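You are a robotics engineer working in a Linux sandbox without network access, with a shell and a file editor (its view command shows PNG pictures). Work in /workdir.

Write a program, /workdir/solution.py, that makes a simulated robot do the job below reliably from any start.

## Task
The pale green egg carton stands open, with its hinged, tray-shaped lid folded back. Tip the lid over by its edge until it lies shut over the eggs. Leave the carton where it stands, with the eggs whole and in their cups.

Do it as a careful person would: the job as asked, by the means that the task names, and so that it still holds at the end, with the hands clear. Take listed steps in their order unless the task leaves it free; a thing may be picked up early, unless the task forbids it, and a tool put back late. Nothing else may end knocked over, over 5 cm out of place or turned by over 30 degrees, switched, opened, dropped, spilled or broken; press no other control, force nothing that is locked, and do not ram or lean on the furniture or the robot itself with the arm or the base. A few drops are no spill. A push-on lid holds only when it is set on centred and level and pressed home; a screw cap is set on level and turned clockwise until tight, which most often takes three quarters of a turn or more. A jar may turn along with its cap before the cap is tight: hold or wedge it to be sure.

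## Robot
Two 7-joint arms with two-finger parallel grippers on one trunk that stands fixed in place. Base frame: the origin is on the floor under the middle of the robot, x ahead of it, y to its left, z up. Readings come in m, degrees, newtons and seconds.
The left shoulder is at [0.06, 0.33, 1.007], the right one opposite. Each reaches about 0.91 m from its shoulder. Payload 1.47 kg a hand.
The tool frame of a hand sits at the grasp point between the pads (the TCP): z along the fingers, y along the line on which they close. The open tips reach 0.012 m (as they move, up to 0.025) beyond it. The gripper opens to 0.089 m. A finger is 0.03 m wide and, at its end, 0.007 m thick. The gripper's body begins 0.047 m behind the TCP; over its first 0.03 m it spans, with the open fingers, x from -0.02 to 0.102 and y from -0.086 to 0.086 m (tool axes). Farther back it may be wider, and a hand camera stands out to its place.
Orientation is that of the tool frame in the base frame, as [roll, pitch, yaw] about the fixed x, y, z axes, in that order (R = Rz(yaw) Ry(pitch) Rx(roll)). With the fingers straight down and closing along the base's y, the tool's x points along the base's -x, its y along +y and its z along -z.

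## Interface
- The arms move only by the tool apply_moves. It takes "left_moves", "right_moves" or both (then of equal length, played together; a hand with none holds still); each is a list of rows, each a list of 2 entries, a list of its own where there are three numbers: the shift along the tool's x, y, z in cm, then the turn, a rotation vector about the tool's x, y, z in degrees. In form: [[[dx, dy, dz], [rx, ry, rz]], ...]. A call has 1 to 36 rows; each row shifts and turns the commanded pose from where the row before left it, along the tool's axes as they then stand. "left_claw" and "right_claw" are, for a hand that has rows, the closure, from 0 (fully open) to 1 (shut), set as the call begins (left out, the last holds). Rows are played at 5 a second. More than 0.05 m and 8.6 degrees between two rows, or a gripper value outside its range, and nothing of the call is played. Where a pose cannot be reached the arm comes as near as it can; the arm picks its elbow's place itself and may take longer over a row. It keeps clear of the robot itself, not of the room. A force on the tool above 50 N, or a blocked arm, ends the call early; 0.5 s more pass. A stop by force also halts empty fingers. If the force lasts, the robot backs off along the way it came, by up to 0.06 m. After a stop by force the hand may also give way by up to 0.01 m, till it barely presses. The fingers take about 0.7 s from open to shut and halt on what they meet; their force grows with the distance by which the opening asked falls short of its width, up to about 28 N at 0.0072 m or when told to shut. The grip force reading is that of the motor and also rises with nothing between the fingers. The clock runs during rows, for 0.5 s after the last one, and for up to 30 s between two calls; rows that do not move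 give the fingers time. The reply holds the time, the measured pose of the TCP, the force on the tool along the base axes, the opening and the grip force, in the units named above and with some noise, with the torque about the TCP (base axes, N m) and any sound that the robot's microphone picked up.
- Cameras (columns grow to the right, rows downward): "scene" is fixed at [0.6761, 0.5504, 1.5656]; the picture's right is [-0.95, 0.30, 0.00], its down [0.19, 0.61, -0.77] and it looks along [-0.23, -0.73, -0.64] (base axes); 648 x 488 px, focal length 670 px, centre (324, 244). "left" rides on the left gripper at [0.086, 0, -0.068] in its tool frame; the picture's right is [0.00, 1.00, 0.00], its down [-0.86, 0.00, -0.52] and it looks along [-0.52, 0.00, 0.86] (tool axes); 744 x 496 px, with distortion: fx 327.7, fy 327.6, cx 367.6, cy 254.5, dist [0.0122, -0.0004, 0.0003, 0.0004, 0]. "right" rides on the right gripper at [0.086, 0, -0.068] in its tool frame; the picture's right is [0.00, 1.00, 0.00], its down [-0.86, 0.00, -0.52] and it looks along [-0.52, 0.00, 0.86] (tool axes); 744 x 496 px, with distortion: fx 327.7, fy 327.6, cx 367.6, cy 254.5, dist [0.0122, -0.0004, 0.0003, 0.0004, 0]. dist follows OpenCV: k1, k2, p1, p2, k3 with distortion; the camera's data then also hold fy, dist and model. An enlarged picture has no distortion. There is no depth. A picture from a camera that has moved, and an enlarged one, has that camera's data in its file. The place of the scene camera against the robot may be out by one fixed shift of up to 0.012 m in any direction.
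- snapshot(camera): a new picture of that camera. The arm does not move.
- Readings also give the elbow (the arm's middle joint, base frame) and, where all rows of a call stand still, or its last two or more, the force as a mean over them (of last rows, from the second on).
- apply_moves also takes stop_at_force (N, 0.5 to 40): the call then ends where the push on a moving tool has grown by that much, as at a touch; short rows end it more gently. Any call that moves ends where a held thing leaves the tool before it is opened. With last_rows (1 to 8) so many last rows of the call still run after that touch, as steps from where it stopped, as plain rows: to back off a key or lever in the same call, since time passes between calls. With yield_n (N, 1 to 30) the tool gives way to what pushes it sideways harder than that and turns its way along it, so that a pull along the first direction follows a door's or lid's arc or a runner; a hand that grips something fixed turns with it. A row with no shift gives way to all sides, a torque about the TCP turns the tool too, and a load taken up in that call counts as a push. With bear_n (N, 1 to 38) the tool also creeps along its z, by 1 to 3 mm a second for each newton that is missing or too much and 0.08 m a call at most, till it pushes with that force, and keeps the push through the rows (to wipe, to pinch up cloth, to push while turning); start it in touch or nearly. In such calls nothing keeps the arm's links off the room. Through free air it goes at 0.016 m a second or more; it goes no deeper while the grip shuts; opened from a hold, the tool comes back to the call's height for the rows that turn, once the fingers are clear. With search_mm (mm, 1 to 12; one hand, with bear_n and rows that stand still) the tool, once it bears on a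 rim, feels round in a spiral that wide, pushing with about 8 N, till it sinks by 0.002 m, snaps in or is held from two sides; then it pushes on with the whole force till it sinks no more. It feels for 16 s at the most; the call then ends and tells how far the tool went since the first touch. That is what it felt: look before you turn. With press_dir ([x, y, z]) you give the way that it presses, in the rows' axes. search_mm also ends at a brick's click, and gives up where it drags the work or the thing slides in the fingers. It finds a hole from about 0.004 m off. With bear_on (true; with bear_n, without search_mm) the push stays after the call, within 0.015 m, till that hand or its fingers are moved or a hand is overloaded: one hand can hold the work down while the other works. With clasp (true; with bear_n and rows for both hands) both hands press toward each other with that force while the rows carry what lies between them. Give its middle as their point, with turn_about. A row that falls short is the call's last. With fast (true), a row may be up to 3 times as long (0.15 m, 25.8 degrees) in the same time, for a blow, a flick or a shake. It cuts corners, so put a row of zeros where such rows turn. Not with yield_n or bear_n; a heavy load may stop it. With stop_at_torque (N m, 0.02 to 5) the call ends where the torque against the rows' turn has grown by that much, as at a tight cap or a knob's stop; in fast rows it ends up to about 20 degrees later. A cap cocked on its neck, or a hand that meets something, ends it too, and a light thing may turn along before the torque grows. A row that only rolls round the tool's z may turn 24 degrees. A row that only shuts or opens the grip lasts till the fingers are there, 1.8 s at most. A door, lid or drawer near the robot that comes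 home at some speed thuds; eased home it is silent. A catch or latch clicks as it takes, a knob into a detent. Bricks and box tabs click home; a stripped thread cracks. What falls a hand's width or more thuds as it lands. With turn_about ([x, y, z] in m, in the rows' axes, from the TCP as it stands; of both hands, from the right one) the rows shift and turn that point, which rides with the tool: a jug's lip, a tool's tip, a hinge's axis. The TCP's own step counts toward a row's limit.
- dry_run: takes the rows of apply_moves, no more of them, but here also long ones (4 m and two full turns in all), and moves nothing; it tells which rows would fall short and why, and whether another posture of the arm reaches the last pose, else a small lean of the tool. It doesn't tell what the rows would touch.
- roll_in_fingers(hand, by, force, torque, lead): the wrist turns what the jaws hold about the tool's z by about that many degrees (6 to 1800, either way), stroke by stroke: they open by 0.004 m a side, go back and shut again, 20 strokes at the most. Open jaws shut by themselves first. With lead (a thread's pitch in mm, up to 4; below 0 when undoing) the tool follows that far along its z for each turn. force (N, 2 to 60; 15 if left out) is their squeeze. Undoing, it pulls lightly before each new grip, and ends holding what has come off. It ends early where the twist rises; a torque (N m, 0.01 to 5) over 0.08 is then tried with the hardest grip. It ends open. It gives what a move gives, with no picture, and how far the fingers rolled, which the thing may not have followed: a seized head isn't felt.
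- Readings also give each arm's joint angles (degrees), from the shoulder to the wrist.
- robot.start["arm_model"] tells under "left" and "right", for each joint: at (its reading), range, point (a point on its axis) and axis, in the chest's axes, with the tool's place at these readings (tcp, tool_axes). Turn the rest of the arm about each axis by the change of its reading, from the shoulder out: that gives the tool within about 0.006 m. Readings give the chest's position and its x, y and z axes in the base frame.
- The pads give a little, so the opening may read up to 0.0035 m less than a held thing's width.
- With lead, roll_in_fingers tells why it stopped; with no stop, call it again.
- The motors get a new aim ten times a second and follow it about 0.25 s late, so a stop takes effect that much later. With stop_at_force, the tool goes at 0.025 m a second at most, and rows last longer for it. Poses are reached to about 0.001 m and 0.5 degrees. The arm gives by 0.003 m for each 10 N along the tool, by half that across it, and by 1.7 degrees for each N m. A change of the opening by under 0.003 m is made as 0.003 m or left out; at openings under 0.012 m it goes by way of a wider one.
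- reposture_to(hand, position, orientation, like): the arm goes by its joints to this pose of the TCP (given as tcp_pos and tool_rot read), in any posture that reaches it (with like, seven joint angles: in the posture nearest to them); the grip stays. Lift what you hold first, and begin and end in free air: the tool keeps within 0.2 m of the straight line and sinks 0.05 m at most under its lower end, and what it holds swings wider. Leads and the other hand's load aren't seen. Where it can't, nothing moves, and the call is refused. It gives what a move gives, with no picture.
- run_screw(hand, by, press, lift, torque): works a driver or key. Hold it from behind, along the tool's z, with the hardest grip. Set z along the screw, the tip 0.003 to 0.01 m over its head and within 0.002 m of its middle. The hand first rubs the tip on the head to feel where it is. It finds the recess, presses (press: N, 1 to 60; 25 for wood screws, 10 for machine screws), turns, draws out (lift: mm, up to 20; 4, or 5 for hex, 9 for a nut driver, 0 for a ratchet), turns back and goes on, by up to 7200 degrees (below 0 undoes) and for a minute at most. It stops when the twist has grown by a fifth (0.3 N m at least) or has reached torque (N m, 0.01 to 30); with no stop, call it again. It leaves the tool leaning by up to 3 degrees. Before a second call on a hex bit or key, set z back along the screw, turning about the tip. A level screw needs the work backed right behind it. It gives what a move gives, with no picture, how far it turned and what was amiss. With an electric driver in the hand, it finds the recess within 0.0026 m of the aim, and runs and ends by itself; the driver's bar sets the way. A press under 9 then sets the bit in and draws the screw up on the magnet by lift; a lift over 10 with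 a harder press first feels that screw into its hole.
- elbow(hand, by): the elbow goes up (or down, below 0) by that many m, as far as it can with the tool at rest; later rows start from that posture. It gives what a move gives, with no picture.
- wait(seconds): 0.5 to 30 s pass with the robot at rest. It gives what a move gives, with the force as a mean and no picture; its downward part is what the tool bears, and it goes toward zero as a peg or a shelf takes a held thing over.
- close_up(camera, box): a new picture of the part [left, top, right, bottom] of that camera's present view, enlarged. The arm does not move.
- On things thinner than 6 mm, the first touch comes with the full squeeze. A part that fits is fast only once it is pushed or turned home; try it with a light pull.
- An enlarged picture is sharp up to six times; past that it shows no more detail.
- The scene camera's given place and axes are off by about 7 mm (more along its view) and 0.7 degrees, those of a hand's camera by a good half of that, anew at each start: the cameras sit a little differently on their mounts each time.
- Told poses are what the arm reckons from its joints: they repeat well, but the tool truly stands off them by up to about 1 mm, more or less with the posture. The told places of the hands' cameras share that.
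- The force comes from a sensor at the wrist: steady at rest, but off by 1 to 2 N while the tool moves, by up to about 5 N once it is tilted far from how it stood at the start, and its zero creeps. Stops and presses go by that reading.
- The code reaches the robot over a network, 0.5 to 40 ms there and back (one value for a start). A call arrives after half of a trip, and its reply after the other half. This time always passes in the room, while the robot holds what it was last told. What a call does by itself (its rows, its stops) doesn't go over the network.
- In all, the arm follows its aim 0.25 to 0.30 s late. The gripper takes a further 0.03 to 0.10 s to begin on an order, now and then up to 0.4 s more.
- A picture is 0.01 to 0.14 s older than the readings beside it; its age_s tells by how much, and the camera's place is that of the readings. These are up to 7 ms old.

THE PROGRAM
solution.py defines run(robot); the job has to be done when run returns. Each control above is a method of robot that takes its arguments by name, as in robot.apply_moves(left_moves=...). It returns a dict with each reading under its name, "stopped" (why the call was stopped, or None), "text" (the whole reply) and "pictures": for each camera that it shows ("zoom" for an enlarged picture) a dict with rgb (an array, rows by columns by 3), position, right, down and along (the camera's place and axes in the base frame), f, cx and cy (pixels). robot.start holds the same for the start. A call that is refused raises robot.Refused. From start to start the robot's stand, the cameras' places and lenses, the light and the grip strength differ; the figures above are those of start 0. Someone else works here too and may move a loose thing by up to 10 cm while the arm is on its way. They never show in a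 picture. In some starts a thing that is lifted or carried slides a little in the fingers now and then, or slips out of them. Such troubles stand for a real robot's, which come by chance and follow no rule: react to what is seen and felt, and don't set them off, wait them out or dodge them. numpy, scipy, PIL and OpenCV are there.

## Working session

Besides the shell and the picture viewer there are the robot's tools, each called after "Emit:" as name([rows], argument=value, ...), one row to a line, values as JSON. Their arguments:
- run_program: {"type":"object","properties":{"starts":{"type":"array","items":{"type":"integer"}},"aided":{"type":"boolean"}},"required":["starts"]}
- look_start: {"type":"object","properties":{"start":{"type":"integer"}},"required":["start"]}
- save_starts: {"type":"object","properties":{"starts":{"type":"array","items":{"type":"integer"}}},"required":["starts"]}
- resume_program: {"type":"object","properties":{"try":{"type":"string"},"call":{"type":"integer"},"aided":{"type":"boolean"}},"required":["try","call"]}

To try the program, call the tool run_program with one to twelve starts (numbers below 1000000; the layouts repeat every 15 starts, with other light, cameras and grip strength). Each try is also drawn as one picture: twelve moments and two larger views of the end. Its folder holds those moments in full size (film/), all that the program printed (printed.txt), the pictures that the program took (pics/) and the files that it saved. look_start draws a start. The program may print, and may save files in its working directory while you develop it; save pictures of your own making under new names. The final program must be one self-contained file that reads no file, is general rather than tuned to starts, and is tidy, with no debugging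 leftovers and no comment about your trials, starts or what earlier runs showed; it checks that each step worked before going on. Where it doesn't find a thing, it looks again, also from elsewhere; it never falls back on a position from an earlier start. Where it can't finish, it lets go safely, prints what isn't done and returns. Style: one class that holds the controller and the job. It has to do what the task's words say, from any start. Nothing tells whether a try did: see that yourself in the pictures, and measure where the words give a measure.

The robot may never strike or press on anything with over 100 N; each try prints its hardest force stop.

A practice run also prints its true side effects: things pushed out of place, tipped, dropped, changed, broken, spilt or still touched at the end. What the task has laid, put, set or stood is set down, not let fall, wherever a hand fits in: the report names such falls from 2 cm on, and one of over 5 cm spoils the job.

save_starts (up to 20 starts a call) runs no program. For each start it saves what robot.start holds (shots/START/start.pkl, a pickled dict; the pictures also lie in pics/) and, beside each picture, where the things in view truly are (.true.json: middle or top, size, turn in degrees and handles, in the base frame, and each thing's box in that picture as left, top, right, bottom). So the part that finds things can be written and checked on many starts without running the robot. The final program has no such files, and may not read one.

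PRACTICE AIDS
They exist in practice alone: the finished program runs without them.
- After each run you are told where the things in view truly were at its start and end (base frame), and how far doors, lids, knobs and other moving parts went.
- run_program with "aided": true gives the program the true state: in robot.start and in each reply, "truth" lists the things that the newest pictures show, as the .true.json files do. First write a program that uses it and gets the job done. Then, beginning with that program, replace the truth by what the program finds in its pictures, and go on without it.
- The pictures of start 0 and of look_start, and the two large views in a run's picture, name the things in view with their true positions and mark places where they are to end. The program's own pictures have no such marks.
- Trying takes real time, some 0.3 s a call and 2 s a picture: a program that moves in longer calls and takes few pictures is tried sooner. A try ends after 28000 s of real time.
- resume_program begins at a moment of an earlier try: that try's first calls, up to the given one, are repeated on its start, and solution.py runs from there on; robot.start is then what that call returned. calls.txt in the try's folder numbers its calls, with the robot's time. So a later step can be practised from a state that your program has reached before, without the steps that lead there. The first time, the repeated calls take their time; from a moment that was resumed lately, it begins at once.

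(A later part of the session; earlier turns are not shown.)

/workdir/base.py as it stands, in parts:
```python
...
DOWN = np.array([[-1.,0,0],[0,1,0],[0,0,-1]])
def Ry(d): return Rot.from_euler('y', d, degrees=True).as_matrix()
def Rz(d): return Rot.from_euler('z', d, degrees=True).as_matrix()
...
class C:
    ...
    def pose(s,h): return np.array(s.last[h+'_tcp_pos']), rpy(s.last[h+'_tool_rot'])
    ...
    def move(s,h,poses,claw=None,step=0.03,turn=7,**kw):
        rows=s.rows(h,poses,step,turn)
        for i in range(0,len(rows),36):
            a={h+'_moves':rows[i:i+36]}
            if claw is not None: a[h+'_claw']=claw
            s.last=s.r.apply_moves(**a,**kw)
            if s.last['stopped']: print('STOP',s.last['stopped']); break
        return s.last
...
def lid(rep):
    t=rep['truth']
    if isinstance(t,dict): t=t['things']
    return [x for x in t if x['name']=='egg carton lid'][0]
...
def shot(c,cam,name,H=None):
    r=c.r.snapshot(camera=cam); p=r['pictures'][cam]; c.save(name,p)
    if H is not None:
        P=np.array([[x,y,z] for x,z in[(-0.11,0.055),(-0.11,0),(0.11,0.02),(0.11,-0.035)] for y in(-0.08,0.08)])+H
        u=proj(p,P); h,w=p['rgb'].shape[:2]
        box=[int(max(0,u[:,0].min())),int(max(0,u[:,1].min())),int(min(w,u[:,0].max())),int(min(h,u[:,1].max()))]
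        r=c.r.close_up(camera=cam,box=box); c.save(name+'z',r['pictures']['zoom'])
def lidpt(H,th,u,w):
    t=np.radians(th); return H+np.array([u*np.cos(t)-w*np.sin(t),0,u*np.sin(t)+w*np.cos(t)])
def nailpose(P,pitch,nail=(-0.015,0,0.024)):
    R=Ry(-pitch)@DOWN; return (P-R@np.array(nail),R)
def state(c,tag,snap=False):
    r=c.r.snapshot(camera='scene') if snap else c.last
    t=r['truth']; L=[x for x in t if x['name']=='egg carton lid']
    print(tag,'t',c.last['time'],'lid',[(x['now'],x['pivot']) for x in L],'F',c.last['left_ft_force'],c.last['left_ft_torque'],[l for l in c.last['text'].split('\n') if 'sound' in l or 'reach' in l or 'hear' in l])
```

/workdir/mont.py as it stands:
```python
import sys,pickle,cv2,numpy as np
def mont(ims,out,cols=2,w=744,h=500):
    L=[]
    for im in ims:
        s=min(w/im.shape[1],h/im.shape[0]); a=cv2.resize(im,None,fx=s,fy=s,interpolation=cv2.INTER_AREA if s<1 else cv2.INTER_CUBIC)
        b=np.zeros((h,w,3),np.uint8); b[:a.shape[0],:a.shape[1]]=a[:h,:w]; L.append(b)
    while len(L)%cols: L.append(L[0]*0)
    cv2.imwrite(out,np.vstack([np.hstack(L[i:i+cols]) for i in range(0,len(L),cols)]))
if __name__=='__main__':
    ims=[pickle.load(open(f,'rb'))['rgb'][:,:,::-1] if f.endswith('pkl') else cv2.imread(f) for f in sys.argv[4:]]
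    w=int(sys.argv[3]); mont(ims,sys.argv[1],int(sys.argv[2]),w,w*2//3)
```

View /workdir/view/a.jpg

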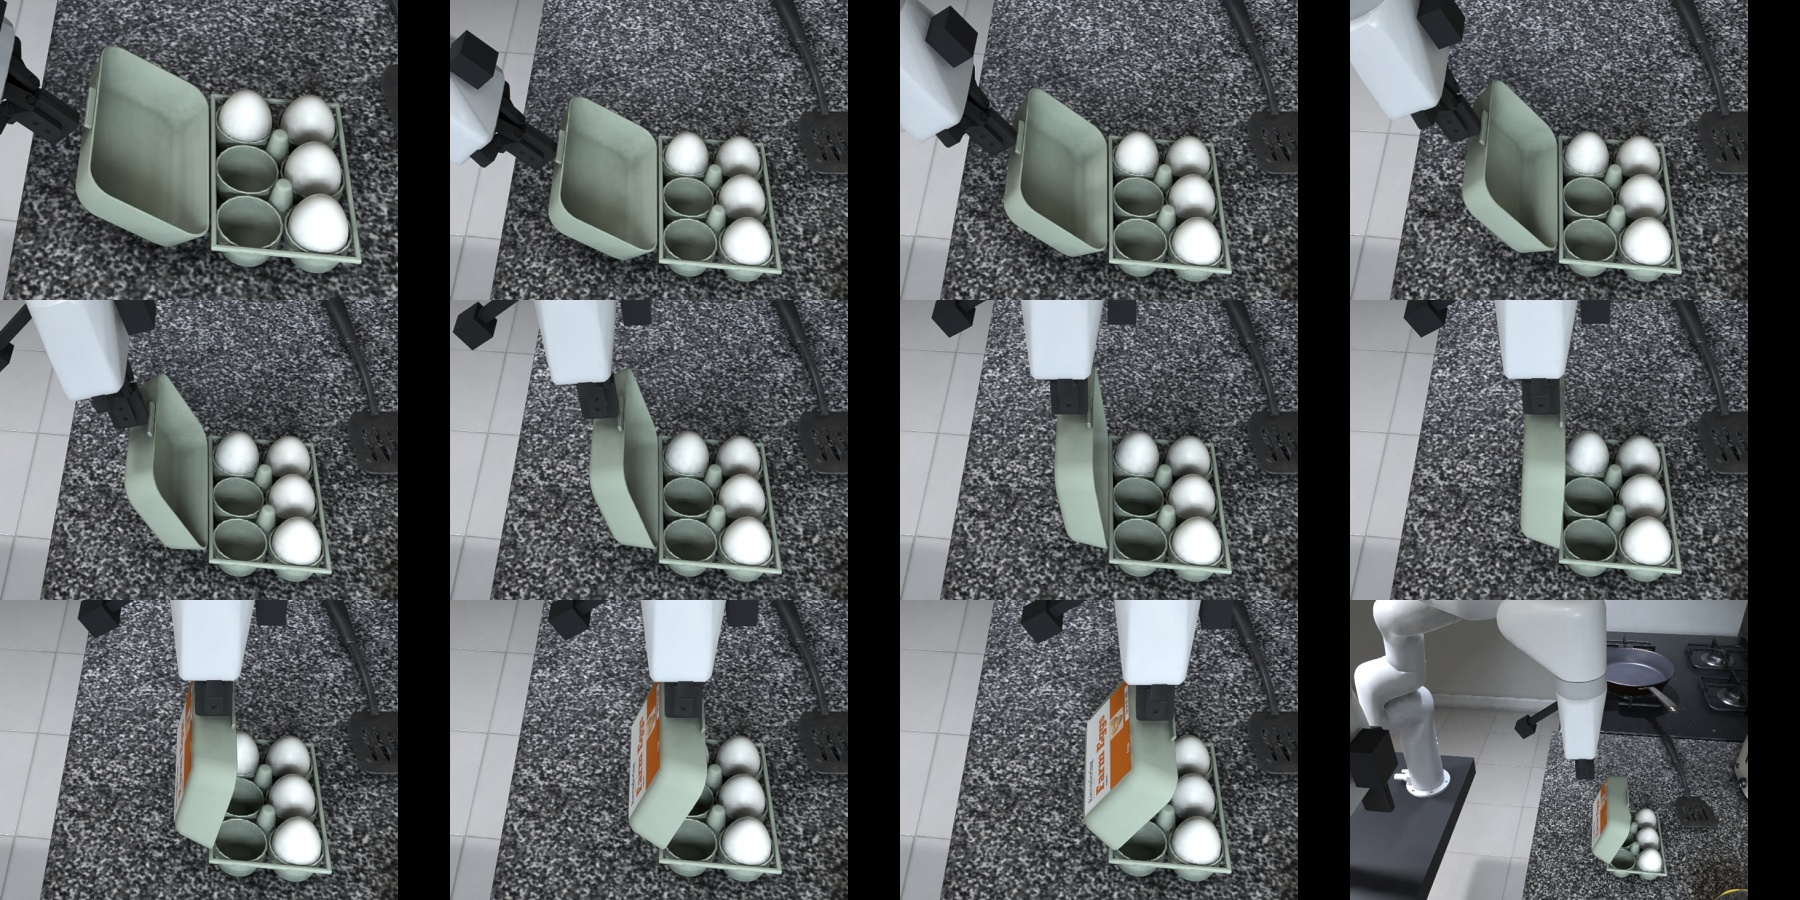

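```bash
cd /workdir; cat > exp1.py <<'EOF'
def run(robot):
    c=C(robot)
    L=lid(robot.start); H=np.array(L['pivot'])
    c.move('right',[([0.30,-0.3,1.25],DOWN)])
    c.move('left',[nailpose(lidpt(H,150,0.16,0.0),50),nailpose(lidpt(H,150,0.125,0.022),50)],claw=1.0)
    c.move('left',[nailpose(lidpt(H,150,0.105,0.022),50)]+[nailpose(lidpt(H,th,0.106,0.009),np.clip(th-100,5,50)) for th in range(150,95,-10)],step=0.01); state(c,'in')
    c.move('left',[nailpose(lidpt(H,100,0.12,0.012),10),nailpose(lidpt(H,100,0.12,0.06),20)],step=0.01); state(c,'off')
    c.last=robot.wait(seconds=3); state(c,'w')
    c.move('left',[nailpose(lidpt(H,100,0.088,0.06),20)],step=0.01); state(c,'off')
    for th in [100,90,80,70,65,60,55,50,45,40,35,30,25,20,15,10,5,2,0,-1,-2]:
        c.move('left',[nailpose(lidpt(H,th,0.088+0.02*np.clip((20-th)/20,0,1),0.039+0.03*np.sin(np.radians(max(0,20-th)))),20)],step=0.005); state(c,th)
        if th in(90,60,40,20,0): robot.close_up(camera='scene',box=[330,230,590,470])
        if c.last['left_ft_force'][2]>7: break
    c.last=robot.wait(seconds=1); state(c,'w'); print(c.last['text'])
    p,R=c.pose('left'); c.move('left',[(p+[0,0,0.05],R)]); state(c,'end')
    c.last=robot.wait(seconds=5); state(c,'w')
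    c.move('left',[(H+[-0.03,0,0.15],DOWN)],claw=0); shot(c,'left','v0',H); shot(c,'scene','s0',H)
    c.move('left',[(H+[-0.1,0,0.1],Ry(-30)@DOWN)],claw=0); shot(c,'left','v1',H)
EOF
cat base.py exp1.py > solution.py
```

```text
(no output)
```

Emit:
run_program(starts=[13], aided=true)

```text
start 13: the program ran to its end; ended at 50 s after 43 calls; force stops 0; side effects: none; picture: runs/005_start13/film.png
truly, at the start (base frame, m): egg carton lid middle [0.509, 0.0, 0.951], turned to 150.0 degrees (shut 0.0, open 150.0); egg middle [0.595, 0.05, 0.944], turned -120.0 degrees; egg middle [0.645, 0.05, 0.944], turned -170.0 degrees; egg carton middle [0.62, 0.0, 0.927], turned 90.0 degrees; egg middle [0.645, 0.0, 0.944], turned 140.0 degrees; egg middle [0.645, -0.051, 0.944], turned 90.0 degrees
truly, at the end (base frame, m): egg carton lid middle [0.509, 0.0, 0.951], turned to 150.0 degrees (shut 0.0, open 150.0); egg middle [0.595, 0.05, 0.945], turned -119.0 degrees; egg carton middle [0.62, 0.0, 0.927], turned 90.0 degrees; egg middle [0.645, 0.0, 0.944], turned 139.0 degrees; egg middle [0.645, -0.051, 0.944], turned 90.0 degrees; egg middle [0.645, 0.05, 0.945], turned -171.0 degrees; glass mixing bowl middle [0.78, -0.2, 0.948], turned -90.0 degrees; turner middle [0.745, 0.23, 0.92], turned -84.0 degrees; top drawer middle [0.741, 0.1, 0.776], slid to 0.0 (shut 0.0, open 0.63); bacon bit middle [0.814, -0.231, 0.947], turned -114.0 degrees
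truly, parts that move: egg carton lid turns from 0 (shut) to 150 (open) degrees: 150 at the start, 102.2 to 150 on the way, 150 at the end; top drawer slides from 0 (shut) to 630 (open) mm: 0 at the start, 0 to 0 on the way, 0 at the end; toaster browning dial turns from 0 (shut) to 250 (open) degrees: 100 at the start, 100 to 100 on the way, 100 at the end; toaster cancel button slides from 0 (shut) to 2 (open) mm: -0 at the start, -0 to -0 on the way, -0 at the end; toaster lever slides from 0 (shut) to 76 (open) mm: -0 at the start, -0 to -0 on the way, -0 at the end; second drawer slides from 0 (shut) to 630 (open) mm: 0 at the start, 0 to 0 on the way, 0 at the end
2.9 lid [(150.0, [0.567, 0.0, 0.945])] F [0.7, 0.3, 0.4] [-0.04, 0.12, -0.02] []
60 t 23.9 lid [(150.0, [0.567, 0.0, 0.945])] F [0.8, 0.5, 0.1] [-0.08, 0.14, -0.03] []
55 t 24.9 lid [(150.0, [0.567, 0.0, 0.945])] F [0.9, 0.4, 0.0] [-0.07, 0.15, -0.02] []
50 t 25.9 lid [(150.0, [0.567, 0.0, 0.945])] F [0.9, 0.3, 0.5] [-0.05, 0.18, -0.01] []
45 t 26.8 lid [(150.0, [0.567, 0.0, 0.945])] F [0.8, 0.3, 0.5] [-0.06, 0.16, -0.01] []
40 t 27.8 lid [(150.0, [0.567, 0.0, 0.945])] F [0.7, 0.2, 0.3] [-0.04, 0.13, -0.01] []
35 t 28.8 lid [(150.0, [0.567, 0.0, 0.945])] F [0.7, -0.1, 0.6] [0.01, 0.15, 0.0] []
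30 t 29.8 lid [(150.0, [0.567, 0.0, 0.945])] F [0.8, -0.1, 0.4] [-0.01, 0.16, 0.0] []
25 t 30.8 lid [(150.0, [0.567, 0.0, 0.945])] F [0.7, 0.2, 0.2] [-0.03, 0.13, -0.01] []
20 t 31.8 lid [(150.0, [0.567, 0.0, 0.945])] F [1.2, 0.2, 0.2] [-0.03, 0.19, -0.01] []
15 t 33.0 lid [(150.0, [0.567, 0.0, 0.945])] F [0.9, 0.2, 0.2] [-0.04, 0.15, -0.01] []
10 t 34.1 lid [(150.0, [0.567, 0.0, 0.945])] F [1.1, 0.3, -0.1] [-0.05, 0.17, -0.02] []
5 t 35.3 lid [(150.0, [0.567, 0.0, 0.945])] F [1.1, 0.1, 0.3] [-0.02, 0.18, -0.02] []
2 t 36.3 lid [(150.0, [0.567, 0.0, 0.945])] F [1.0, 0.3, 0.8] [-0.06, 0.2, -0.01] []
0 t 37.1 lid [(150.0, [0.567, 0.0, 0.945])] F [0.6, 0.6, 0.4] [-0.09, 0.12, -0.03] []
-1 t 37.9 lid [(150.0, [0.567, 0.0, 0.945])] F [1.2, 0.4, 0.1] [-0.08, 0.18, -0.02] []
-2 t 38.7 lid [(150.0, [0.567, 0.0, 0.945])] F [0.8, 0.0, 0.4] [-0.01, 0.16, 0.0] []
w t 40.2 lid [(150.0, [0.567, 0.0, 0.945])] F [0.7, -0.1, 0.2] [0.0, 0.13, 0.0] []
time: 40.2
left_tcp_pos: [0.6543, 0.0003, 1.0089]
left_tool_rot: [-179.9, 19.6, -179.7]
left_ft_force: [0.7, -0.1, 0.2]
left_mean force: [0.77, 0.02, 0.28]
left_ft_torque: [0.0, 0.13, 0.0]
left_grip_width: 0.0
left_grasp_force: 13.4
left_joint angles: [37.7, 28.4, -7.8, 77.7, -7.6, 57.4, -145.1]
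left_elbow: [0.2111, 0.2221, 1.2399]
right_tcp_pos: [0.2998, -0.2998, 1.2507]
right_tool_rot: [-180.0, 0.0, 180.0]
right_ft_force: [0.1, 0.0, 0.0]
right_mean force: [0.12, 0.04, -0.07]
right_ft_torque: [0.0, 0.02, 0.0]
right_grip_width: 0.0889
right_grasp_force: 0.1
right_joint angles: [43.6, -35.4, -17.2, 96.9, -11.0, 116.8, -155.6]
right_elbow: [-0.0231, -0.4302, 1.2747]
chest position: [-0.0, -0.0001, 1.007]
chest axes: [[1.0, 0.0, 0.0], [0.0, 1.0, 0.0], [0.0, 0.0, 1.0]]
end t 41.2 lid [(150.0, [0.567, 0.0, 0.945])] F [1.1, 0.4, -0.1] [-0.05, 0.16, -0.02] []
w t 46.7 lid [(150.0, [0.567, 0.0, 0.945])] F [0.6, 0.1, -0.1] [-0.01, 0.09, -0.01] []
```

```bash
cd /workdir; head -5 runs/005_start13/printed.txt; cat > exp1.py <<'EOF'
def run(robot):
    c=C(robot)
    L=lid(robot.start); H=np.array(L['pivot'])
    c.move('right',[([0.30,-0.3,1.25],DOWN)])
    c.move('left',[nailpose(lidpt(H,150,0.16,0.0),40),nailpose(lidpt(H,150,0.125,0.046),40)],claw=1.0)
    c.move('left',[nailpose(lidpt(H,150,0.088,0.046),40)]+[nailpose(lidpt(H,th,0.088,0.039),np.clip(th-90,20,40)) for th in range(150,85,-10)],step=0.01); state(c,'in')
    for th in [80,70,65,60,56,52,48,44,40,35,30,25,20,15,10,5,2,0,-1,-2]:
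        c.move('left',[nailpose(lidpt(H,th,0.088+0.02*np.clip((20-th)/20,0,1),0.039+0.03*np.sin(np.radians(max(0,20-th)))),20)],step=0.005); state(c,th)
        if th in(80,60,40,20,0): robot.close_up(camera='scene',box=[330,230,590,470])
        if c.last['left_ft_force'][2]>5: break
    c.last=robot.wait(seconds=1); state(c,'w')
    p,R=c.pose('left'); c.move('left',[(p+[0,0,0.05],R)]); state(c,'end')
    c.last=robot.wait(seconds=5); state(c,'w')
    c.move('left',[(H+[-0.03,0,0.15],DOWN)],claw=0); shot(c,'left','v0',H); shot(c,'scene','s0',H)
    c.move('left',[(H+[-0.1,0,0.1],Ry(-30)@DOWN)],claw=0); shot(c,'left','v1',H)
EOF
cat base.py exp1.py > solution.py
```

```text
in t 8.9 lid [(102.2, [0.567, 0.0, 0.945])] F [0.3, 0.3, 0.1] [-0.06, 0.06, -0.01] []
off t 11.2 lid [(150.0, [0.567, 0.0, 0.945])] F [0.7, 0.3, 0.0] [-0.05, 0.12, -0.02] []
w t 14.8 lid [(150.0, [0.567, 0.0, 0.945])] F [0.7, 0.3, 0.3] [-0.05, 0.14, -0.02] []
off t 16.1 lid [(150.0, [0.567, 0.0, 0.945])] F [0.9, 0.2, 0.3] [-0.03, 0.16, -0.02] []
100 t 17.7 lid [(150.0, [0.567, 0.0, 0.945])] F [1.0, 0.5, 0.0] [-0.07, 0.16, -0.03] []
```

Emit:
run_program(starts=[13], aided=true)

```text
start 13: the program ran to its end; ended at 41 s after 39 calls; force stops 0; side effects: none; picture: runs/006_start13/film.png
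truly, at the start (base frame, m): egg carton lid middle [0.509, 0.0, 0.951], turned to 150.0 degrees (shut 0.0, open 150.0); egg middle [0.595, 0.05, 0.944], turned -120.0 degrees; egg middle [0.645, 0.05, 0.944], turned -170.0 degrees; egg carton middle [0.62, 0.0, 0.927], turned 90.0 degrees; egg middle [0.645, 0.0, 0.944], turned 140.0 degrees; egg middle [0.645, -0.051, 0.944], turned 90.0 degrees
truly, at the end (base frame, m): egg carton lid middle [0.62, 0.0, 0.969], turned to -0.0 degrees (shut 0.0, open 150.0); egg middle [0.595, 0.05, 0.946], turned -118.0 degrees; egg carton middle [0.62, 0.0, 0.927], turned 90.0 degrees; glass mixing bowl middle [0.78, -0.2, 0.948], turned -90.0 degrees; turner middle [0.745, 0.23, 0.92], turned -84.0 degrees; top drawer middle [0.741, 0.1, 0.776], slid to 0.0 (shut 0.0, open 0.63); bacon bit middle [0.814, -0.231, 0.947], turned -114.0 degrees
truly, parts that move: egg carton lid turns from 0 (shut) to 150 (open) degrees: 150 at the start, -0 to 150 on the way, -0 at the end; top drawer slides from 0 (shut) to 630 (open) mm: 0 at the start, 0 to 0 on the way, 0 at the end; toaster browning dial turns from 0 (shut) to 250 (open) degrees: 100 at the start, 100 to 100 on the way, 100 at the end; toaster cancel button slides from 0 (shut) to 2 (open) mm: -0 at the start, -0 to -0 on the way, -0 at the end; toaster lever slides from 0 (shut) to 76 (open) mm: -0 at the start, -0 to -0 on the way, -0 at the end; second drawer slides from 0 (shut) to 630 (open) mm: 0 at the start, 0 to 0 on the way, 0 at the end
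in t 8.7 lid [(92.1, [0.567, 0.0, 0.945])] F [1.1, 0.5, 0.3] [-0.08, 0.18, -0.03] []
80 t 10.1 lid [(82.4, [0.567, 0.0, 0.945])] F [0.7, 0.0, 0.1] [-0.02, 0.13, 0.0] []
70 t 11.5 lid [(73.0, [0.567, 0.0, 0.945])] F [1.0, 0.3, 0.3] [-0.06, 0.18, -0.01] []
65 t 12.5 lid [(67.7, [0.567, 0.0, 0.945])] F [0.9, 0.5, 0.3] [-0.08, 0.16, -0.04] []
60 t 13.5 lid [(62.6, [0.567, 0.0, 0.945])] F [0.6, 0.3, 0.1] [-0.04, 0.1, -0.02] []
56 t 14.5 lid [(59.2, [0.567, 0.0, 0.945])] F [0.9, 0.2, 0.7] [-0.05, 0.18, -0.02] []
52 t 15.5 lid [(54.9, [0.567, 0.0, 0.945])] F [0.8, 0.1, 0.0] [-0.03, 0.14, 0.0] []
48 t 16.4 lid [(50.4, [0.567, 0.0, 0.945])] F [0.8, 0.1, 0.3] [-0.03, 0.15, -0.02] []
44 t 17.4 lid [(47.1, [0.567, 0.0, 0.945])] F [1.4, 0.1, 0.2] [-0.03, 0.21, -0.02] []
40 t 18.4 lid [(43.4, [0.567, 0.0, 0.945])] F [0.7, 0.4, 0.3] [-0.07, 0.12, -0.02] []
35 t 19.4 lid [(34.2, [0.567, 0.0, 0.945])] F [0.9, 0.2, 0.0] [-0.04, 0.15, -0.01] []
30 t 20.4 lid [(-0.0, [0.567, 0.0, 0.945])] F [0.8, 0.2, 0.4] [-0.04, 0.15, -0.01] ['heard: click']
25 t 21.4 lid [(-0.0, [0.567, 0.0, 0.945])] F [1.4, 0.5, 0.5] [-0.08, 0.24, -0.03] []
20 t 22.4 lid [(-0.0, [0.567, 0.0, 0.945])] F [0.4, 0.3, -0.1] [-0.06, 0.07, -0.02] []
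15 t 23.6 lid [(-0.0, [0.567, 0.0, 0.945])] F [0.9, 0.4, 0.4] [-0.06, 0.16, -0.03] []
10 t 24.8 lid [(-0.0, [0.567, 0.0, 0.945])] F [0.7, 0.0, 0.2] [0.0, 0.14, 0.0] []
5 t 25.9 lid [(-0.0, [0.567, 0.0, 0.945])] F [1.0, 0.3, 0.5] [-0.05, 0.18, -0.01] []
2 t 26.9 lid [(-0.0, [0.567, 0.0, 0.945])] F [0.6, 0.3, 0.2] [-0.05, 0.12, 0.0] []
0 t 27.7 lid [(-0.0, [0.567, 0.0, 0.945])] F [1.2, -0.1, 0.3] [0.01, 0.2, 0.01] []
-1 t 28.5 lid [(-0.0, [0.567, 0.0, 0.945])] F [0.7, 0.3, 0.3] [-0.04, 0.13, -0.01] []
-2 t 29.3 lid [(-0.0, [0.567, 0.0, 0.945])] F [0.9, 0.4, 0.1] [-0.07, 0.14, -0.02] []
w t 30.8 lid [(-0.0, [0.567, 0.0, 0.945])] F [1.1, 0.3, 0.3] [-0.04, 0.19, -0.02] []
end t 31.9 lid [(-0.0, [0.567, 0.0, 0.945])] F [0.9, 0.3, 0.4] [-0.05, 0.17, -0.02] []
w t 37.5 lid [(-0.0, [0.567, 0.0, 0.945])] F [1.0, 0.2, 0.3] [-0.04, 0.17, -0.02] []
```

```bash
cd /workdir/runs/006_start13; ls pics; python3 ../../mont.py ../../view/a.jpg 3 560 $(ls pics/*zoom.png | head -5) s0z.pkl v0.pkl v1.pkl v1z.pkl
```

```text
000_left.json
000_left.png
000_right.json
000_right.png
000_scene.json
000_scene.png
006_zoom.json
006_zoom.png
010_zoom.json
010_zoom.png
017_zoom.json
017_zoom.png
023_zoom.json
023_zoom.png
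030_zoom.json
030_zoom.png
039_left.json
039_left.png
040_zoom.json
040_zoom.png
041_scene.json
041_scene.png
042_zoom.json
042_zoom.png
044_left.json
044_left.png
045_zoom.json
045_zoom.png
```

View /workdir/view/a.jpg

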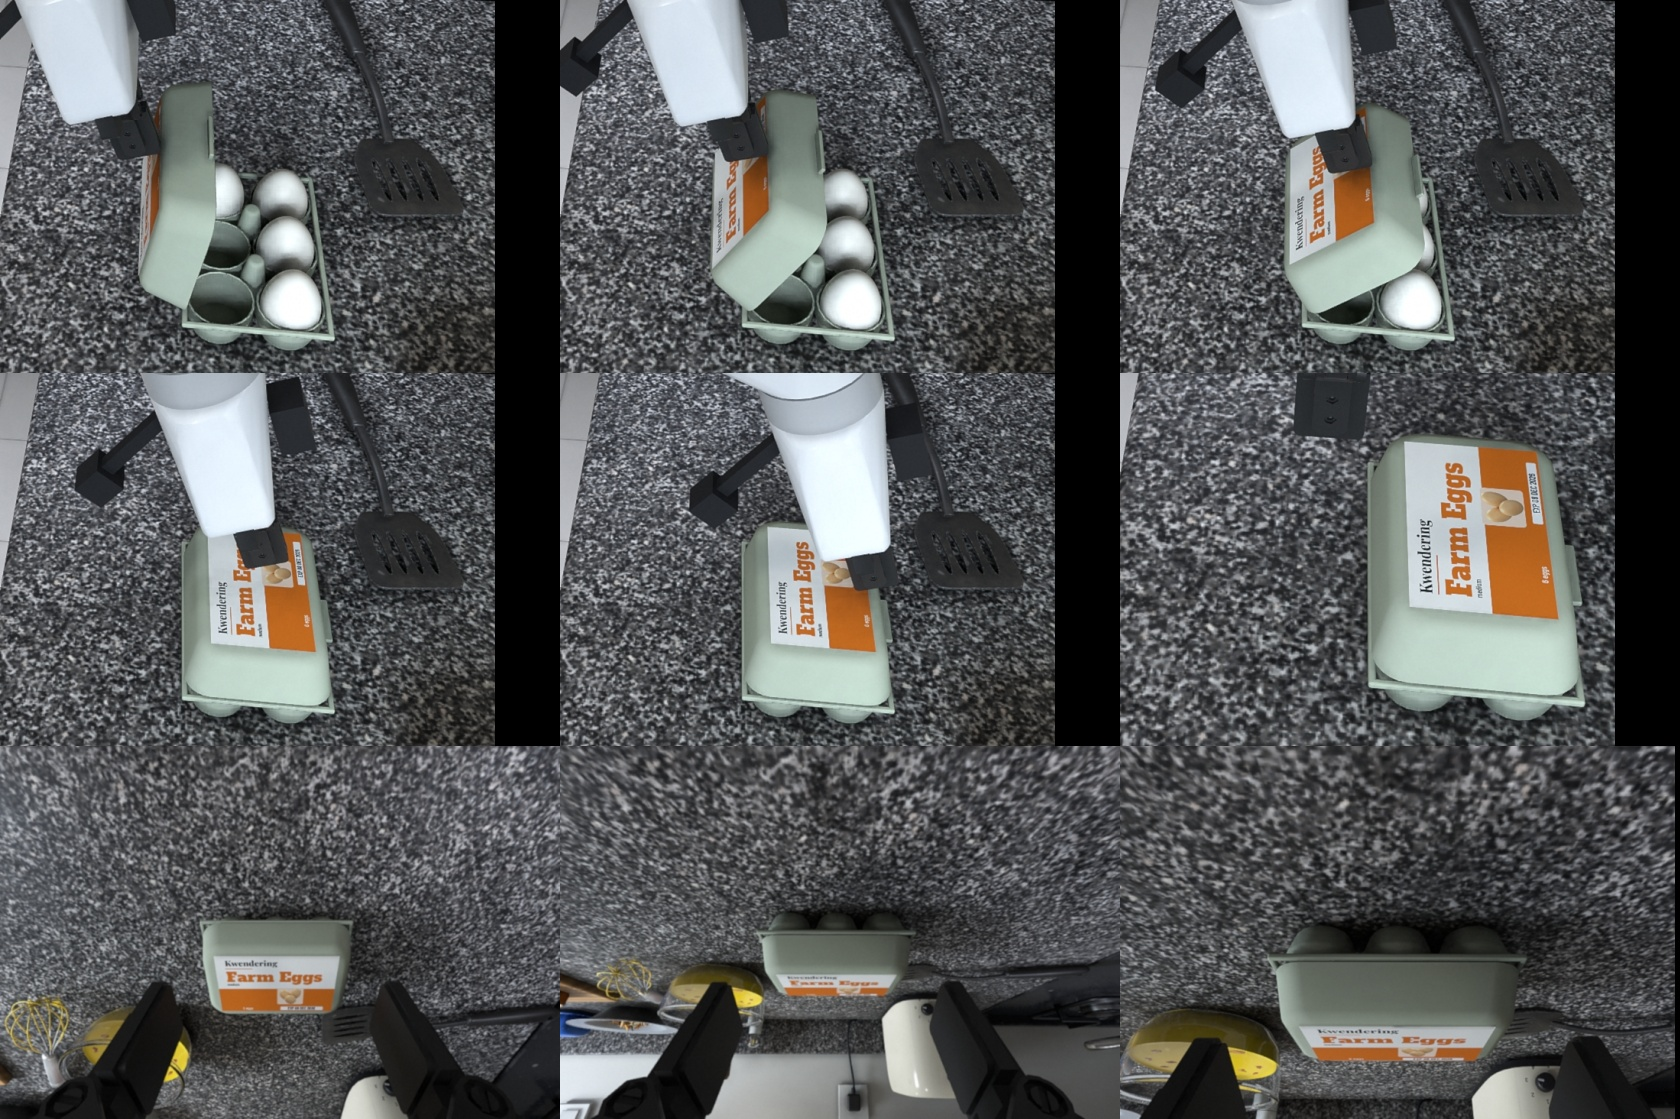

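```bash
cd /workdir; cat > exp1.py <<'EOF'
G=0.029
def thin(pitch): return Ry(-pitch)@Rz(90)@DOWN
def front(H,th,u,w,p):
    R=thin(p); f=Ry(-p)@np.array([1.,0,0]); return (lidpt(H,th,u,w)-f*(G/2+0.007)-R[:,2]*0.0247,R)
def rear(H,th,u,w,p):
    R=thin(p); f=Ry(-p)@np.array([1.,0,0]); return (lidpt(H,th,u,w)+f*(G/2)-R[:,2]*0.0247,R)
def run(robot):
    c=C(robot)
    L=lid(robot.start); H=np.array(L['pivot'])
    c.move('right',[([0.30,-0.3,1.25],DOWN)])
    c.move('left',[(H+[-0.03,0,0.15],DOWN)]); shot(c,'left','a0',H)
    c.move('left',[(H+[-0.03,0.03,0.15],thin(10))]); shot(c,'left','a1',H)
    c.move('left',[front(H,150,0.17,0.0,45)]); shot(c,'left','a2',H)
    c.move('left',[front(H,150,0.13,0.018,45)],claw=1-G/0.089); print(c.last['text']); shot(c,'left','a3',H)
    c.move('left',[front(H,150,0.106,0.018,45)],step=0.006); state(c,'in'); shot(c,'left','a4',H)
    for th in [150,140,130,120,110,100,90,80]:
        c.move('left',[front(H,th,0.107,0.009,np.clip(th-100,15,45))],step=0.006); state(c,th)
        if th in(130,100,80): shot(c,'left','b%d'%th); robot.close_up(camera='scene',box=[330,230,590,470])
    for th in [70,60,50,40,30,20,10,0]:
        c.move('left',[rear(H,th,0.090,0.038,15)],step=0.006); state(c,th)
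        if th in(70,50,0): shot(c,'left','b%d'%th); robot.close_up(camera='scene',box=[330,230,590,470])
        if c.last['left_ft_force'][2]>8: break
    p,R=c.pose('left'); c.move('left',[(p+[0,0,0.05],R)]); state(c,'end')
    c.move('left',[(H+[0.03,0.03,0.13],thin(15))],claw=0); shot(c,'left','c1',H)
EOF
cat base.py exp1.py > solution.py
```

```text
(no output)
```

Emit:
run_program(starts=[13], aided=true)

```text
start 13: the program ran to its end; ended at 35 s after 48 calls; force stops 0; side effects: none; picture: runs/007_start13/film.png
truly, at the start (base frame, m): egg carton lid middle [0.509, 0.0, 0.951], turned to 150.0 degrees (shut 0.0, open 150.0); egg middle [0.595, 0.05, 0.944], turned -120.0 degrees; egg middle [0.645, 0.05, 0.944], turned -170.0 degrees; egg carton middle [0.62, 0.0, 0.927], turned 90.0 degrees; egg middle [0.645, 0.0, 0.944], turned 140.0 degrees; egg middle [0.645, -0.051, 0.944], turned 90.0 degrees
truly, at the end (base frame, m): egg carton lid middle [0.622, 0.0, 0.969], turned to -0.0 degrees (shut 0.0, open 150.0); egg carton middle [0.621, 0.0, 0.927], turned 90.0 degrees; turner middle [0.745, 0.23, 0.92], turned -84.0 degrees; glass mixing bowl middle [0.78, -0.2, 0.948], turned -90.0 degrees; toaster browning dial middle [0.867, 0.185, 0.948], turned to 100.0 degrees (shut 0.0, open 250.0); top drawer middle [0.741, 0.1, 0.776], slid to 0.0 (shut 0.0, open 0.63); bacon bit middle [0.814, -0.231, 0.947], turned -114.0 degrees; toaster cancel button middle [0.87, 0.245, 0.948], slid to -0.0 (shut 0.0, open 0.002); toaster lever middle [0.976, 0.215, 1.036], slid to -0.0 (shut 0.0, open 0.076)
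truly, parts that move: egg carton lid turns from 0 (shut) to 150 (open) degrees: 150 at the start, -0 to 150 on the way, -0 at the end; top drawer slides from 0 (shut) to 630 (open) mm: 0 at the start, 0 to 0 on the way, 0 at the end; toaster browning dial turns from 0 (shut) to 250 (open) degrees: 100 at the start, 100 to 100 on the way, 100 at the end; toaster cancel button slides from 0 (shut) to 2 (open) mm: -0 at the start, -0 to -0 on the way, -0 at the end; toaster lever slides from 0 (shut) to 76 (open) mm: -0 at the start, -0 to -0 on the way, -0 at the end; second drawer slides from 0 (shut) to 630 (open) mm: 0 at the start, 0 to 0 on the way, 0 at the end
time: 10.3
left_tcp_pos: [0.4135, -0.0001, 0.9961]
left_tool_rot: [-134.9, 0.1, -89.9]
left_ft_force: [1.9, 0.2, -0.3]
left_ft_torque: [-0.04, 0.2, -0.02]
left_grip_width: 0.0289
left_grasp_force: 0.1
left_joint angles: [72.2, -13.1, -16.6, 136.5, -62.3, 45.6, 7.1]
left_elbow: [0.0689, 0.3511, 1.304]
right_tcp_pos: [0.3001, -0.2996, 1.2497]
right_tool_rot: [-180.0, 0.0, 180.0]
right_ft_force: [0.1, 0.2, 0.1]
right_ft_torque: [-0.03, 0.01, 0.01]
right_grip_width: 0.0889
right_grasp_force: 0.0
right_joint angles: [43.6, -35.4, -17.2, 97.0, -11.0, 116.7, -155.5]
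right_elbow: [-0.0231, -0.4301, 1.2752]
left joints allow a turn about the tool's z of: [180.0, -170.0]
chest position: [-0.0, -0.0001, 1.007]
chest axes: [[1.0, 0.0, 0.0], [0.0, 1.0, 0.0], [0.0, 0.0, 1.0]]
in t 11.8 lid [(150.0, [0.567, 0.0, 0.945])] F [1.9, 0.1, 0.1] [-0.03, 0.25, -0.02] []
150 t 12.8 lid [(150.0, [0.567, 0.0, 0.945])] F [1.5, 0.4, 0.0] [-0.06, 0.19, -0.06] []
140 t 14.2 lid [(141.4, [0.567, 0.0, 0.945])] F [1.7, 0.5, 0.0] [-0.08, 0.23, -0.07] []
130 t 15.8 lid [(131.6, [0.568, 0.0, 0.945])] F [0.7, 0.8, 1.0] [-0.04, 0.23, -0.02] []
120 t 17.2 lid [(122.0, [0.568, 0.0, 0.945])] F [1.4, 0.2, 0.3] [-0.05, 0.25, -0.02] []
110 t 18.6 lid [(112.7, [0.568, 0.0, 0.945])] F [0.1, 0.6, 1.1] [-0.02, 0.09, -0.01] []
100 t 20.0 lid [(103.2, [0.568, 0.0, 0.945])] F [0.1, -0.3, 1.3] [-0.04, 0.08, -0.03] []
90 t 21.4 lid [(93.1, [0.568, 0.0, 0.945])] F [0.9, -0.4, 1.7] [-0.06, 0.16, -0.04] []
80 t 22.8 lid [(82.9, [0.568, 0.0, 0.945])] F [0.5, 1.0, 2.3] [0.0, 0.02, 0.01] []
70 t 24.2 lid [(73.0, [0.568, 0.0, 0.945])] F [0.2, 0.1, 0.4] [-0.03, 0.06, -0.01] []
60 t 25.5 lid [(63.5, [0.568, 0.0, 0.945])] F [1.1, 0.4, 0.3] [-0.08, 0.18, -0.02] []
50 t 26.7 lid [(53.3, [0.568, 0.0, 0.945])] F [0.9, 0.2, 0.4] [-0.04, 0.17, -0.01] []
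40 t 27.9 lid [(43.5, [0.568, 0.0, 0.945])] F [0.8, 0.0, 0.1] [-0.01, 0.14, -0.01] []
30 t 29.1 lid [(8.9, [0.568, 0.0, 0.945])] F [0.9, 0.6, 0.6] [-0.09, 0.15, -0.02] []
20 t 30.3 lid [(-0.0, [0.568, 0.0, 0.945])] F [1.1, 0.5, 0.5] [-0.09, 0.19, -0.02] ['heard: click']
10 t 31.4 lid [(-0.0, [0.568, 0.0, 0.945])] F [0.8, 0.1, 0.5] [-0.01, 0.15, 0.0] []
0 t 32.6 lid [(-0.0, [0.568, 0.0, 0.945])] F [0.6, 0.0, 0.8] [-0.01, 0.12, 0.0] []
end t 33.7 lid [(-0.0, [0.568, 0.0, 0.945])] F [0.4, 0.2, 0.3] [-0.05, 0.08, -0.01] []
```

```bash
cd /workdir/runs/007_start13; ls pics | grep png | tr '\n' ' '; Z=($(ls pics/*zoom.png)); python3 ../../mont.py ../../view/a.jpg 3 560 a1.pkl a2.pkl a3.pkl a4.pkl b130.pkl b100.pkl b80.pkl b70.pkl b0.pkl ${Z[5]} ${Z[7]} ${Z[9]}
```

```text
000_left.png 000_right.png 000_scene.png 003_left.png 004_zoom.png 007_left.png 008_zoom.png 010_left.png 011_zoom.png 013_left.png 014_zoom.png 016_left.png 017_zoom.png 022_left.png 023_zoom.png 028_left.png 029_zoom.png 032_left.png 033_zoom.png 036_left.png 037_zoom.png 040_left.png 041_zoom.png 048_left.png 049_zoom.png 052_left.png 053_zoom.png 
```

View /workdir/view/a.jpg

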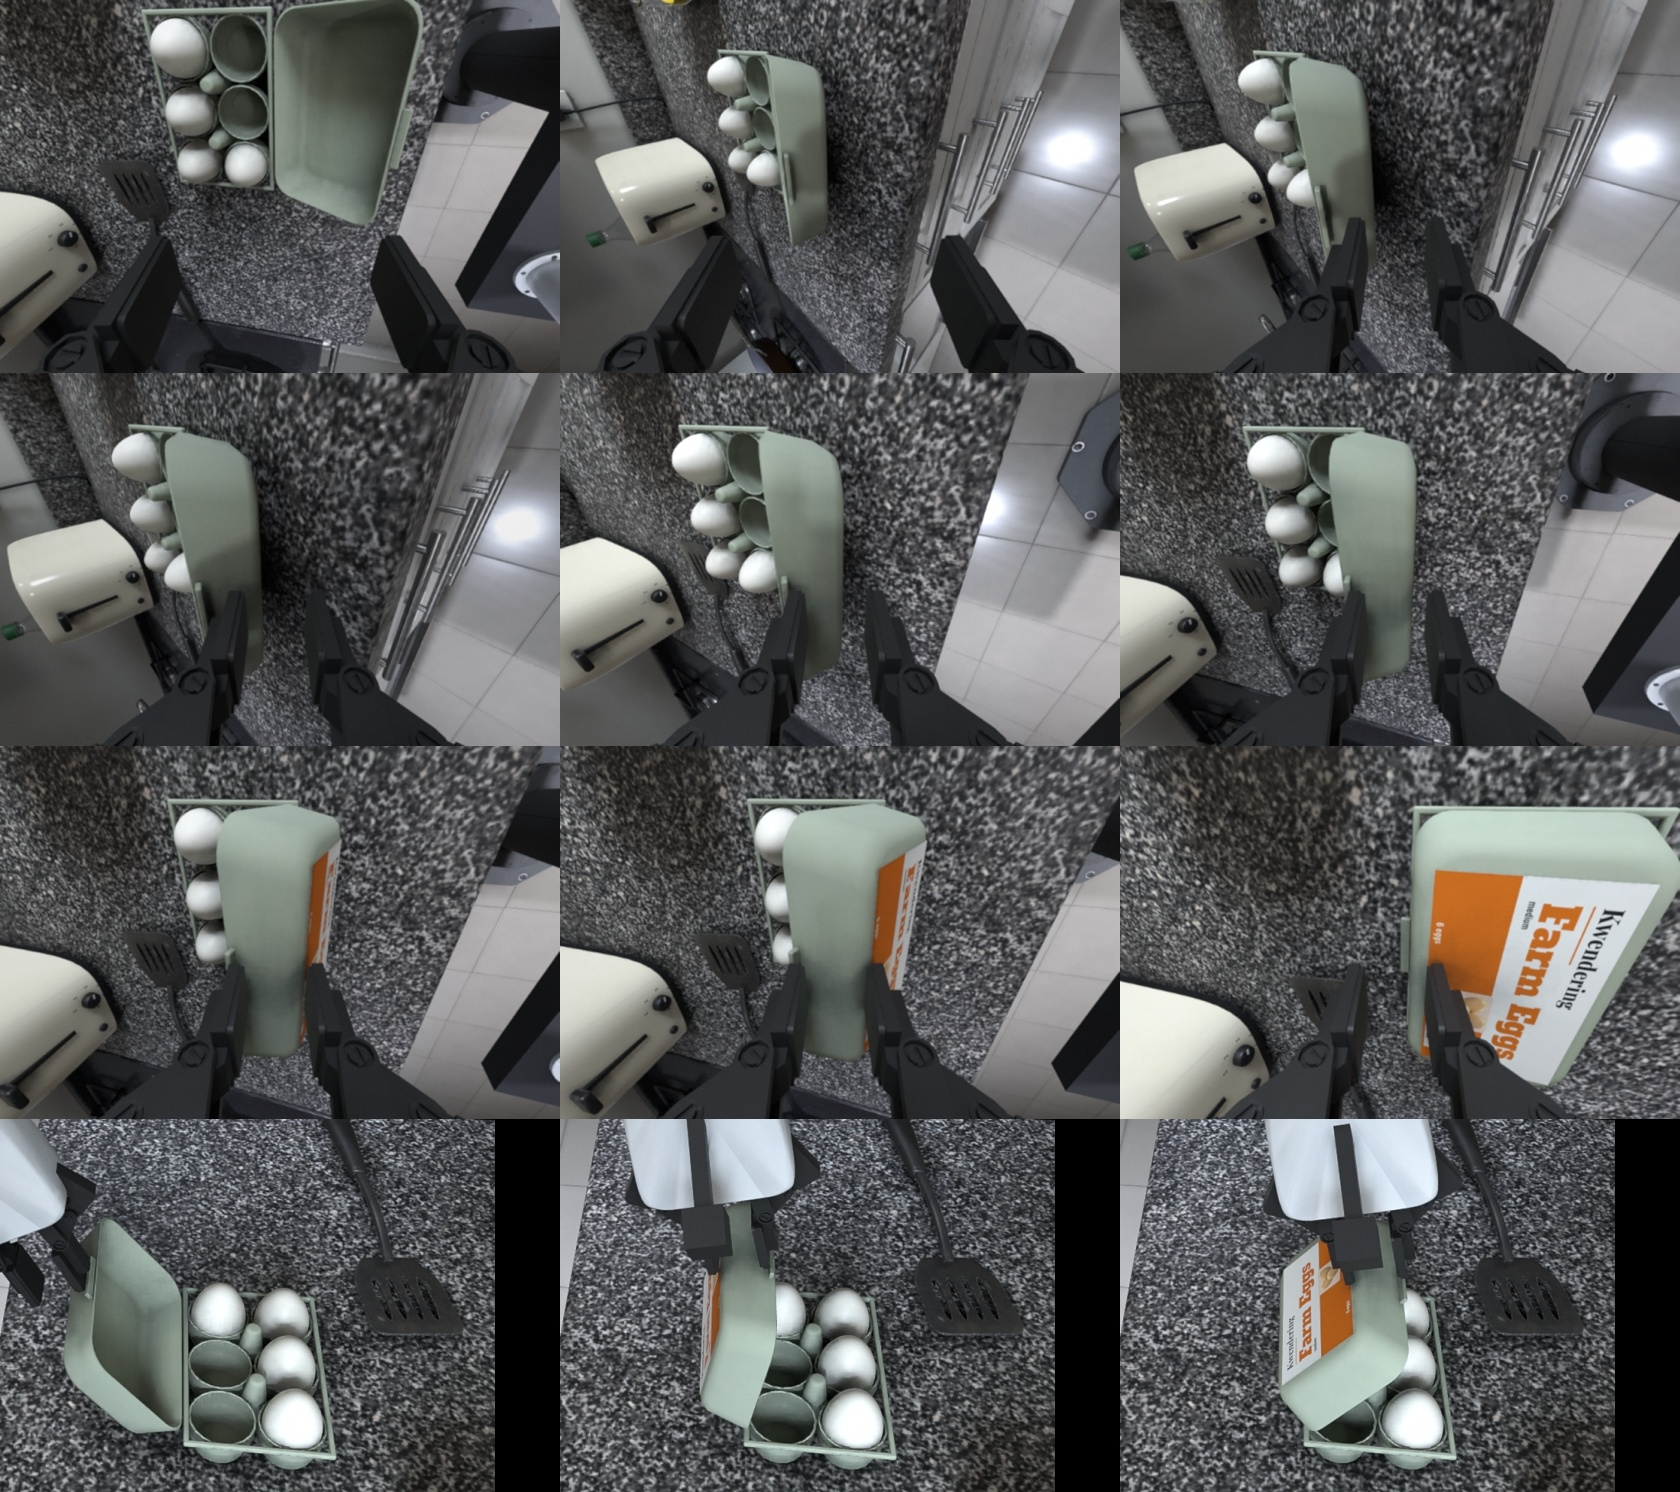

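```bash
cd /workdir; sed -n '1,6p' exp1.py >> base.py; cat > exp1.py <<'EOF'
def run(robot):
    c=C(robot)
    L=lid(robot.start); H=np.array(L['pivot'])
    c.move('right',[([0.30,-0.3,1.25],DOWN)])
    c.move('left',[(H+[-0.1,0.0,0.15],thin(20)),front(H,150,0.17,0.0,45)],claw=1-G/0.089)
    for un in [0.116,0.114,0.113,0.112,0.111,0.110,0.108,0.106,0.104]:
        H=np.array(lid(c.last)['pivot'])
        c.move('left',[front(H,150,0.13,0.018,45),front(H,150,un,0.018,45)],step=0.008)
        out=[]
        for ths in [(150,140,130),(120,110,100),(90,)]:
            c.move('left',[front(H,th,un,0.009,np.clip(th-100,15,45)) for th in ths],step=0.01)
            out.append((lid(c.last)['now'],lid(c.last)['pivot'][0],c.last['left_ft_force'][2]))
        print(un,out)
        if lid(c.last)['now']<140:
            c.move('left',[front(H,th,un,0.009,np.clip(th-100,15,45)) for th in range(100,151,10)]+[front(H,150,0.13,0.018,45)],step=0.01)
        else:
            c.move('left',[front(H,th,0.13,0.009,np.clip(th-100,15,45)) for th in range(90,151,10)]+[front(H,150,0.13,0.018,45)],step=0.03)
EOF
cat base.py exp1.py > solution.py
```

```text
(no output)
```

Emit:
run_program(starts=[13], aided=true)

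```text
start 13: the program ran to its end; ended at 93 s after 47 calls; force stops 0; side effects: none; picture: runs/008_start13/film.png
truly, at the start (base frame, m): egg carton lid middle [0.509, 0.0, 0.951], turned to 150.0 degrees (shut 0.0, open 150.0); egg middle [0.595, 0.05, 0.944], turned -120.0 degrees; egg middle [0.645, 0.05, 0.944], turned -170.0 degrees; egg carton middle [0.62, 0.0, 0.927], turned 90.0 degrees; egg middle [0.645, 0.0, 0.944], turned 140.0 degrees; egg middle [0.645, -0.051, 0.944], turned 90.0 degrees
truly, at the end (base frame, m): egg carton lid middle [0.542, 0.0, 0.998], turned to 91.9 degrees (shut 0.0, open 150.0); egg middle [0.596, 0.05, 0.945], turned -119.0 degrees; egg carton middle [0.621, 0.0, 0.927], turned 90.0 degrees; egg middle [0.646, 0.0, 0.945], turned 140.0 degrees; egg middle [0.646, 0.05, 0.945], turned -171.0 degrees; egg middle [0.646, -0.051, 0.945], turned 91.0 degrees; top drawer middle [0.741, 0.1, 0.776], slid to 0.0 (shut 0.0, open 0.63); turner middle [0.745, 0.23, 0.92], turned -84.0 degrees; glass mixing bowl middle [0.78, -0.2, 0.948], turned -90.0 degrees
truly, parts that move: egg carton lid turns from 0 (shut) to 150 (open) degrees: 150 at the start, 91.9 to 150 on the way, 91.9 at the end; top drawer slides from 0 (shut) to 630 (open) mm: 0 at the start, 0 to 0 on the way, 0 at the end; toaster browning dial turns from 0 (shut) to 250 (open) degrees: 100 at the start, 100 to 100 on the way, 100 at the end; toaster cancel button slides from 0 (shut) to 2 (open) mm: -0 at the start, -0 to -0 on the way, -0 at the end
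0.116 [(150.0, 0.567, 0.2), (150.0, 0.567, 0.3), (150.0, 0.567, 0.1)]
0.114 [(150.0, 0.567, 0.4), (150.0, 0.567, 0.4), (150.0, 0.567, 0.3)]
0.113 [(150.0, 0.567, 0.2), (150.0, 0.567, 0.8), (150.0, 0.567, 0.2)]
0.112 [(150.0, 0.567, 0.5), (150.0, 0.567, 0.0), (150.0, 0.567, 0.5)]
0.111 [(150.0, 0.567, 0.0), (150.0, 0.567, -0.1), (150.0, 0.567, 0.3)]
0.11 [(150.0, 0.567, 0.0), (150.0, 0.567, 0.3), (150.0, 0.567, -0.1)]
0.108 [(150.0, 0.567, -0.4), (150.0, 0.567, 0.3), (150.0, 0.567, 0.0)]
0.106 [(131.9, 0.568, 0.4), (102.6, 0.568, 0.8), (92.7, 0.568, 0.0)]
0.104 [(92.7, 0.568, 0.1), (92.7, 0.568, -0.1), (91.9, 0.568, 0.5)]
```

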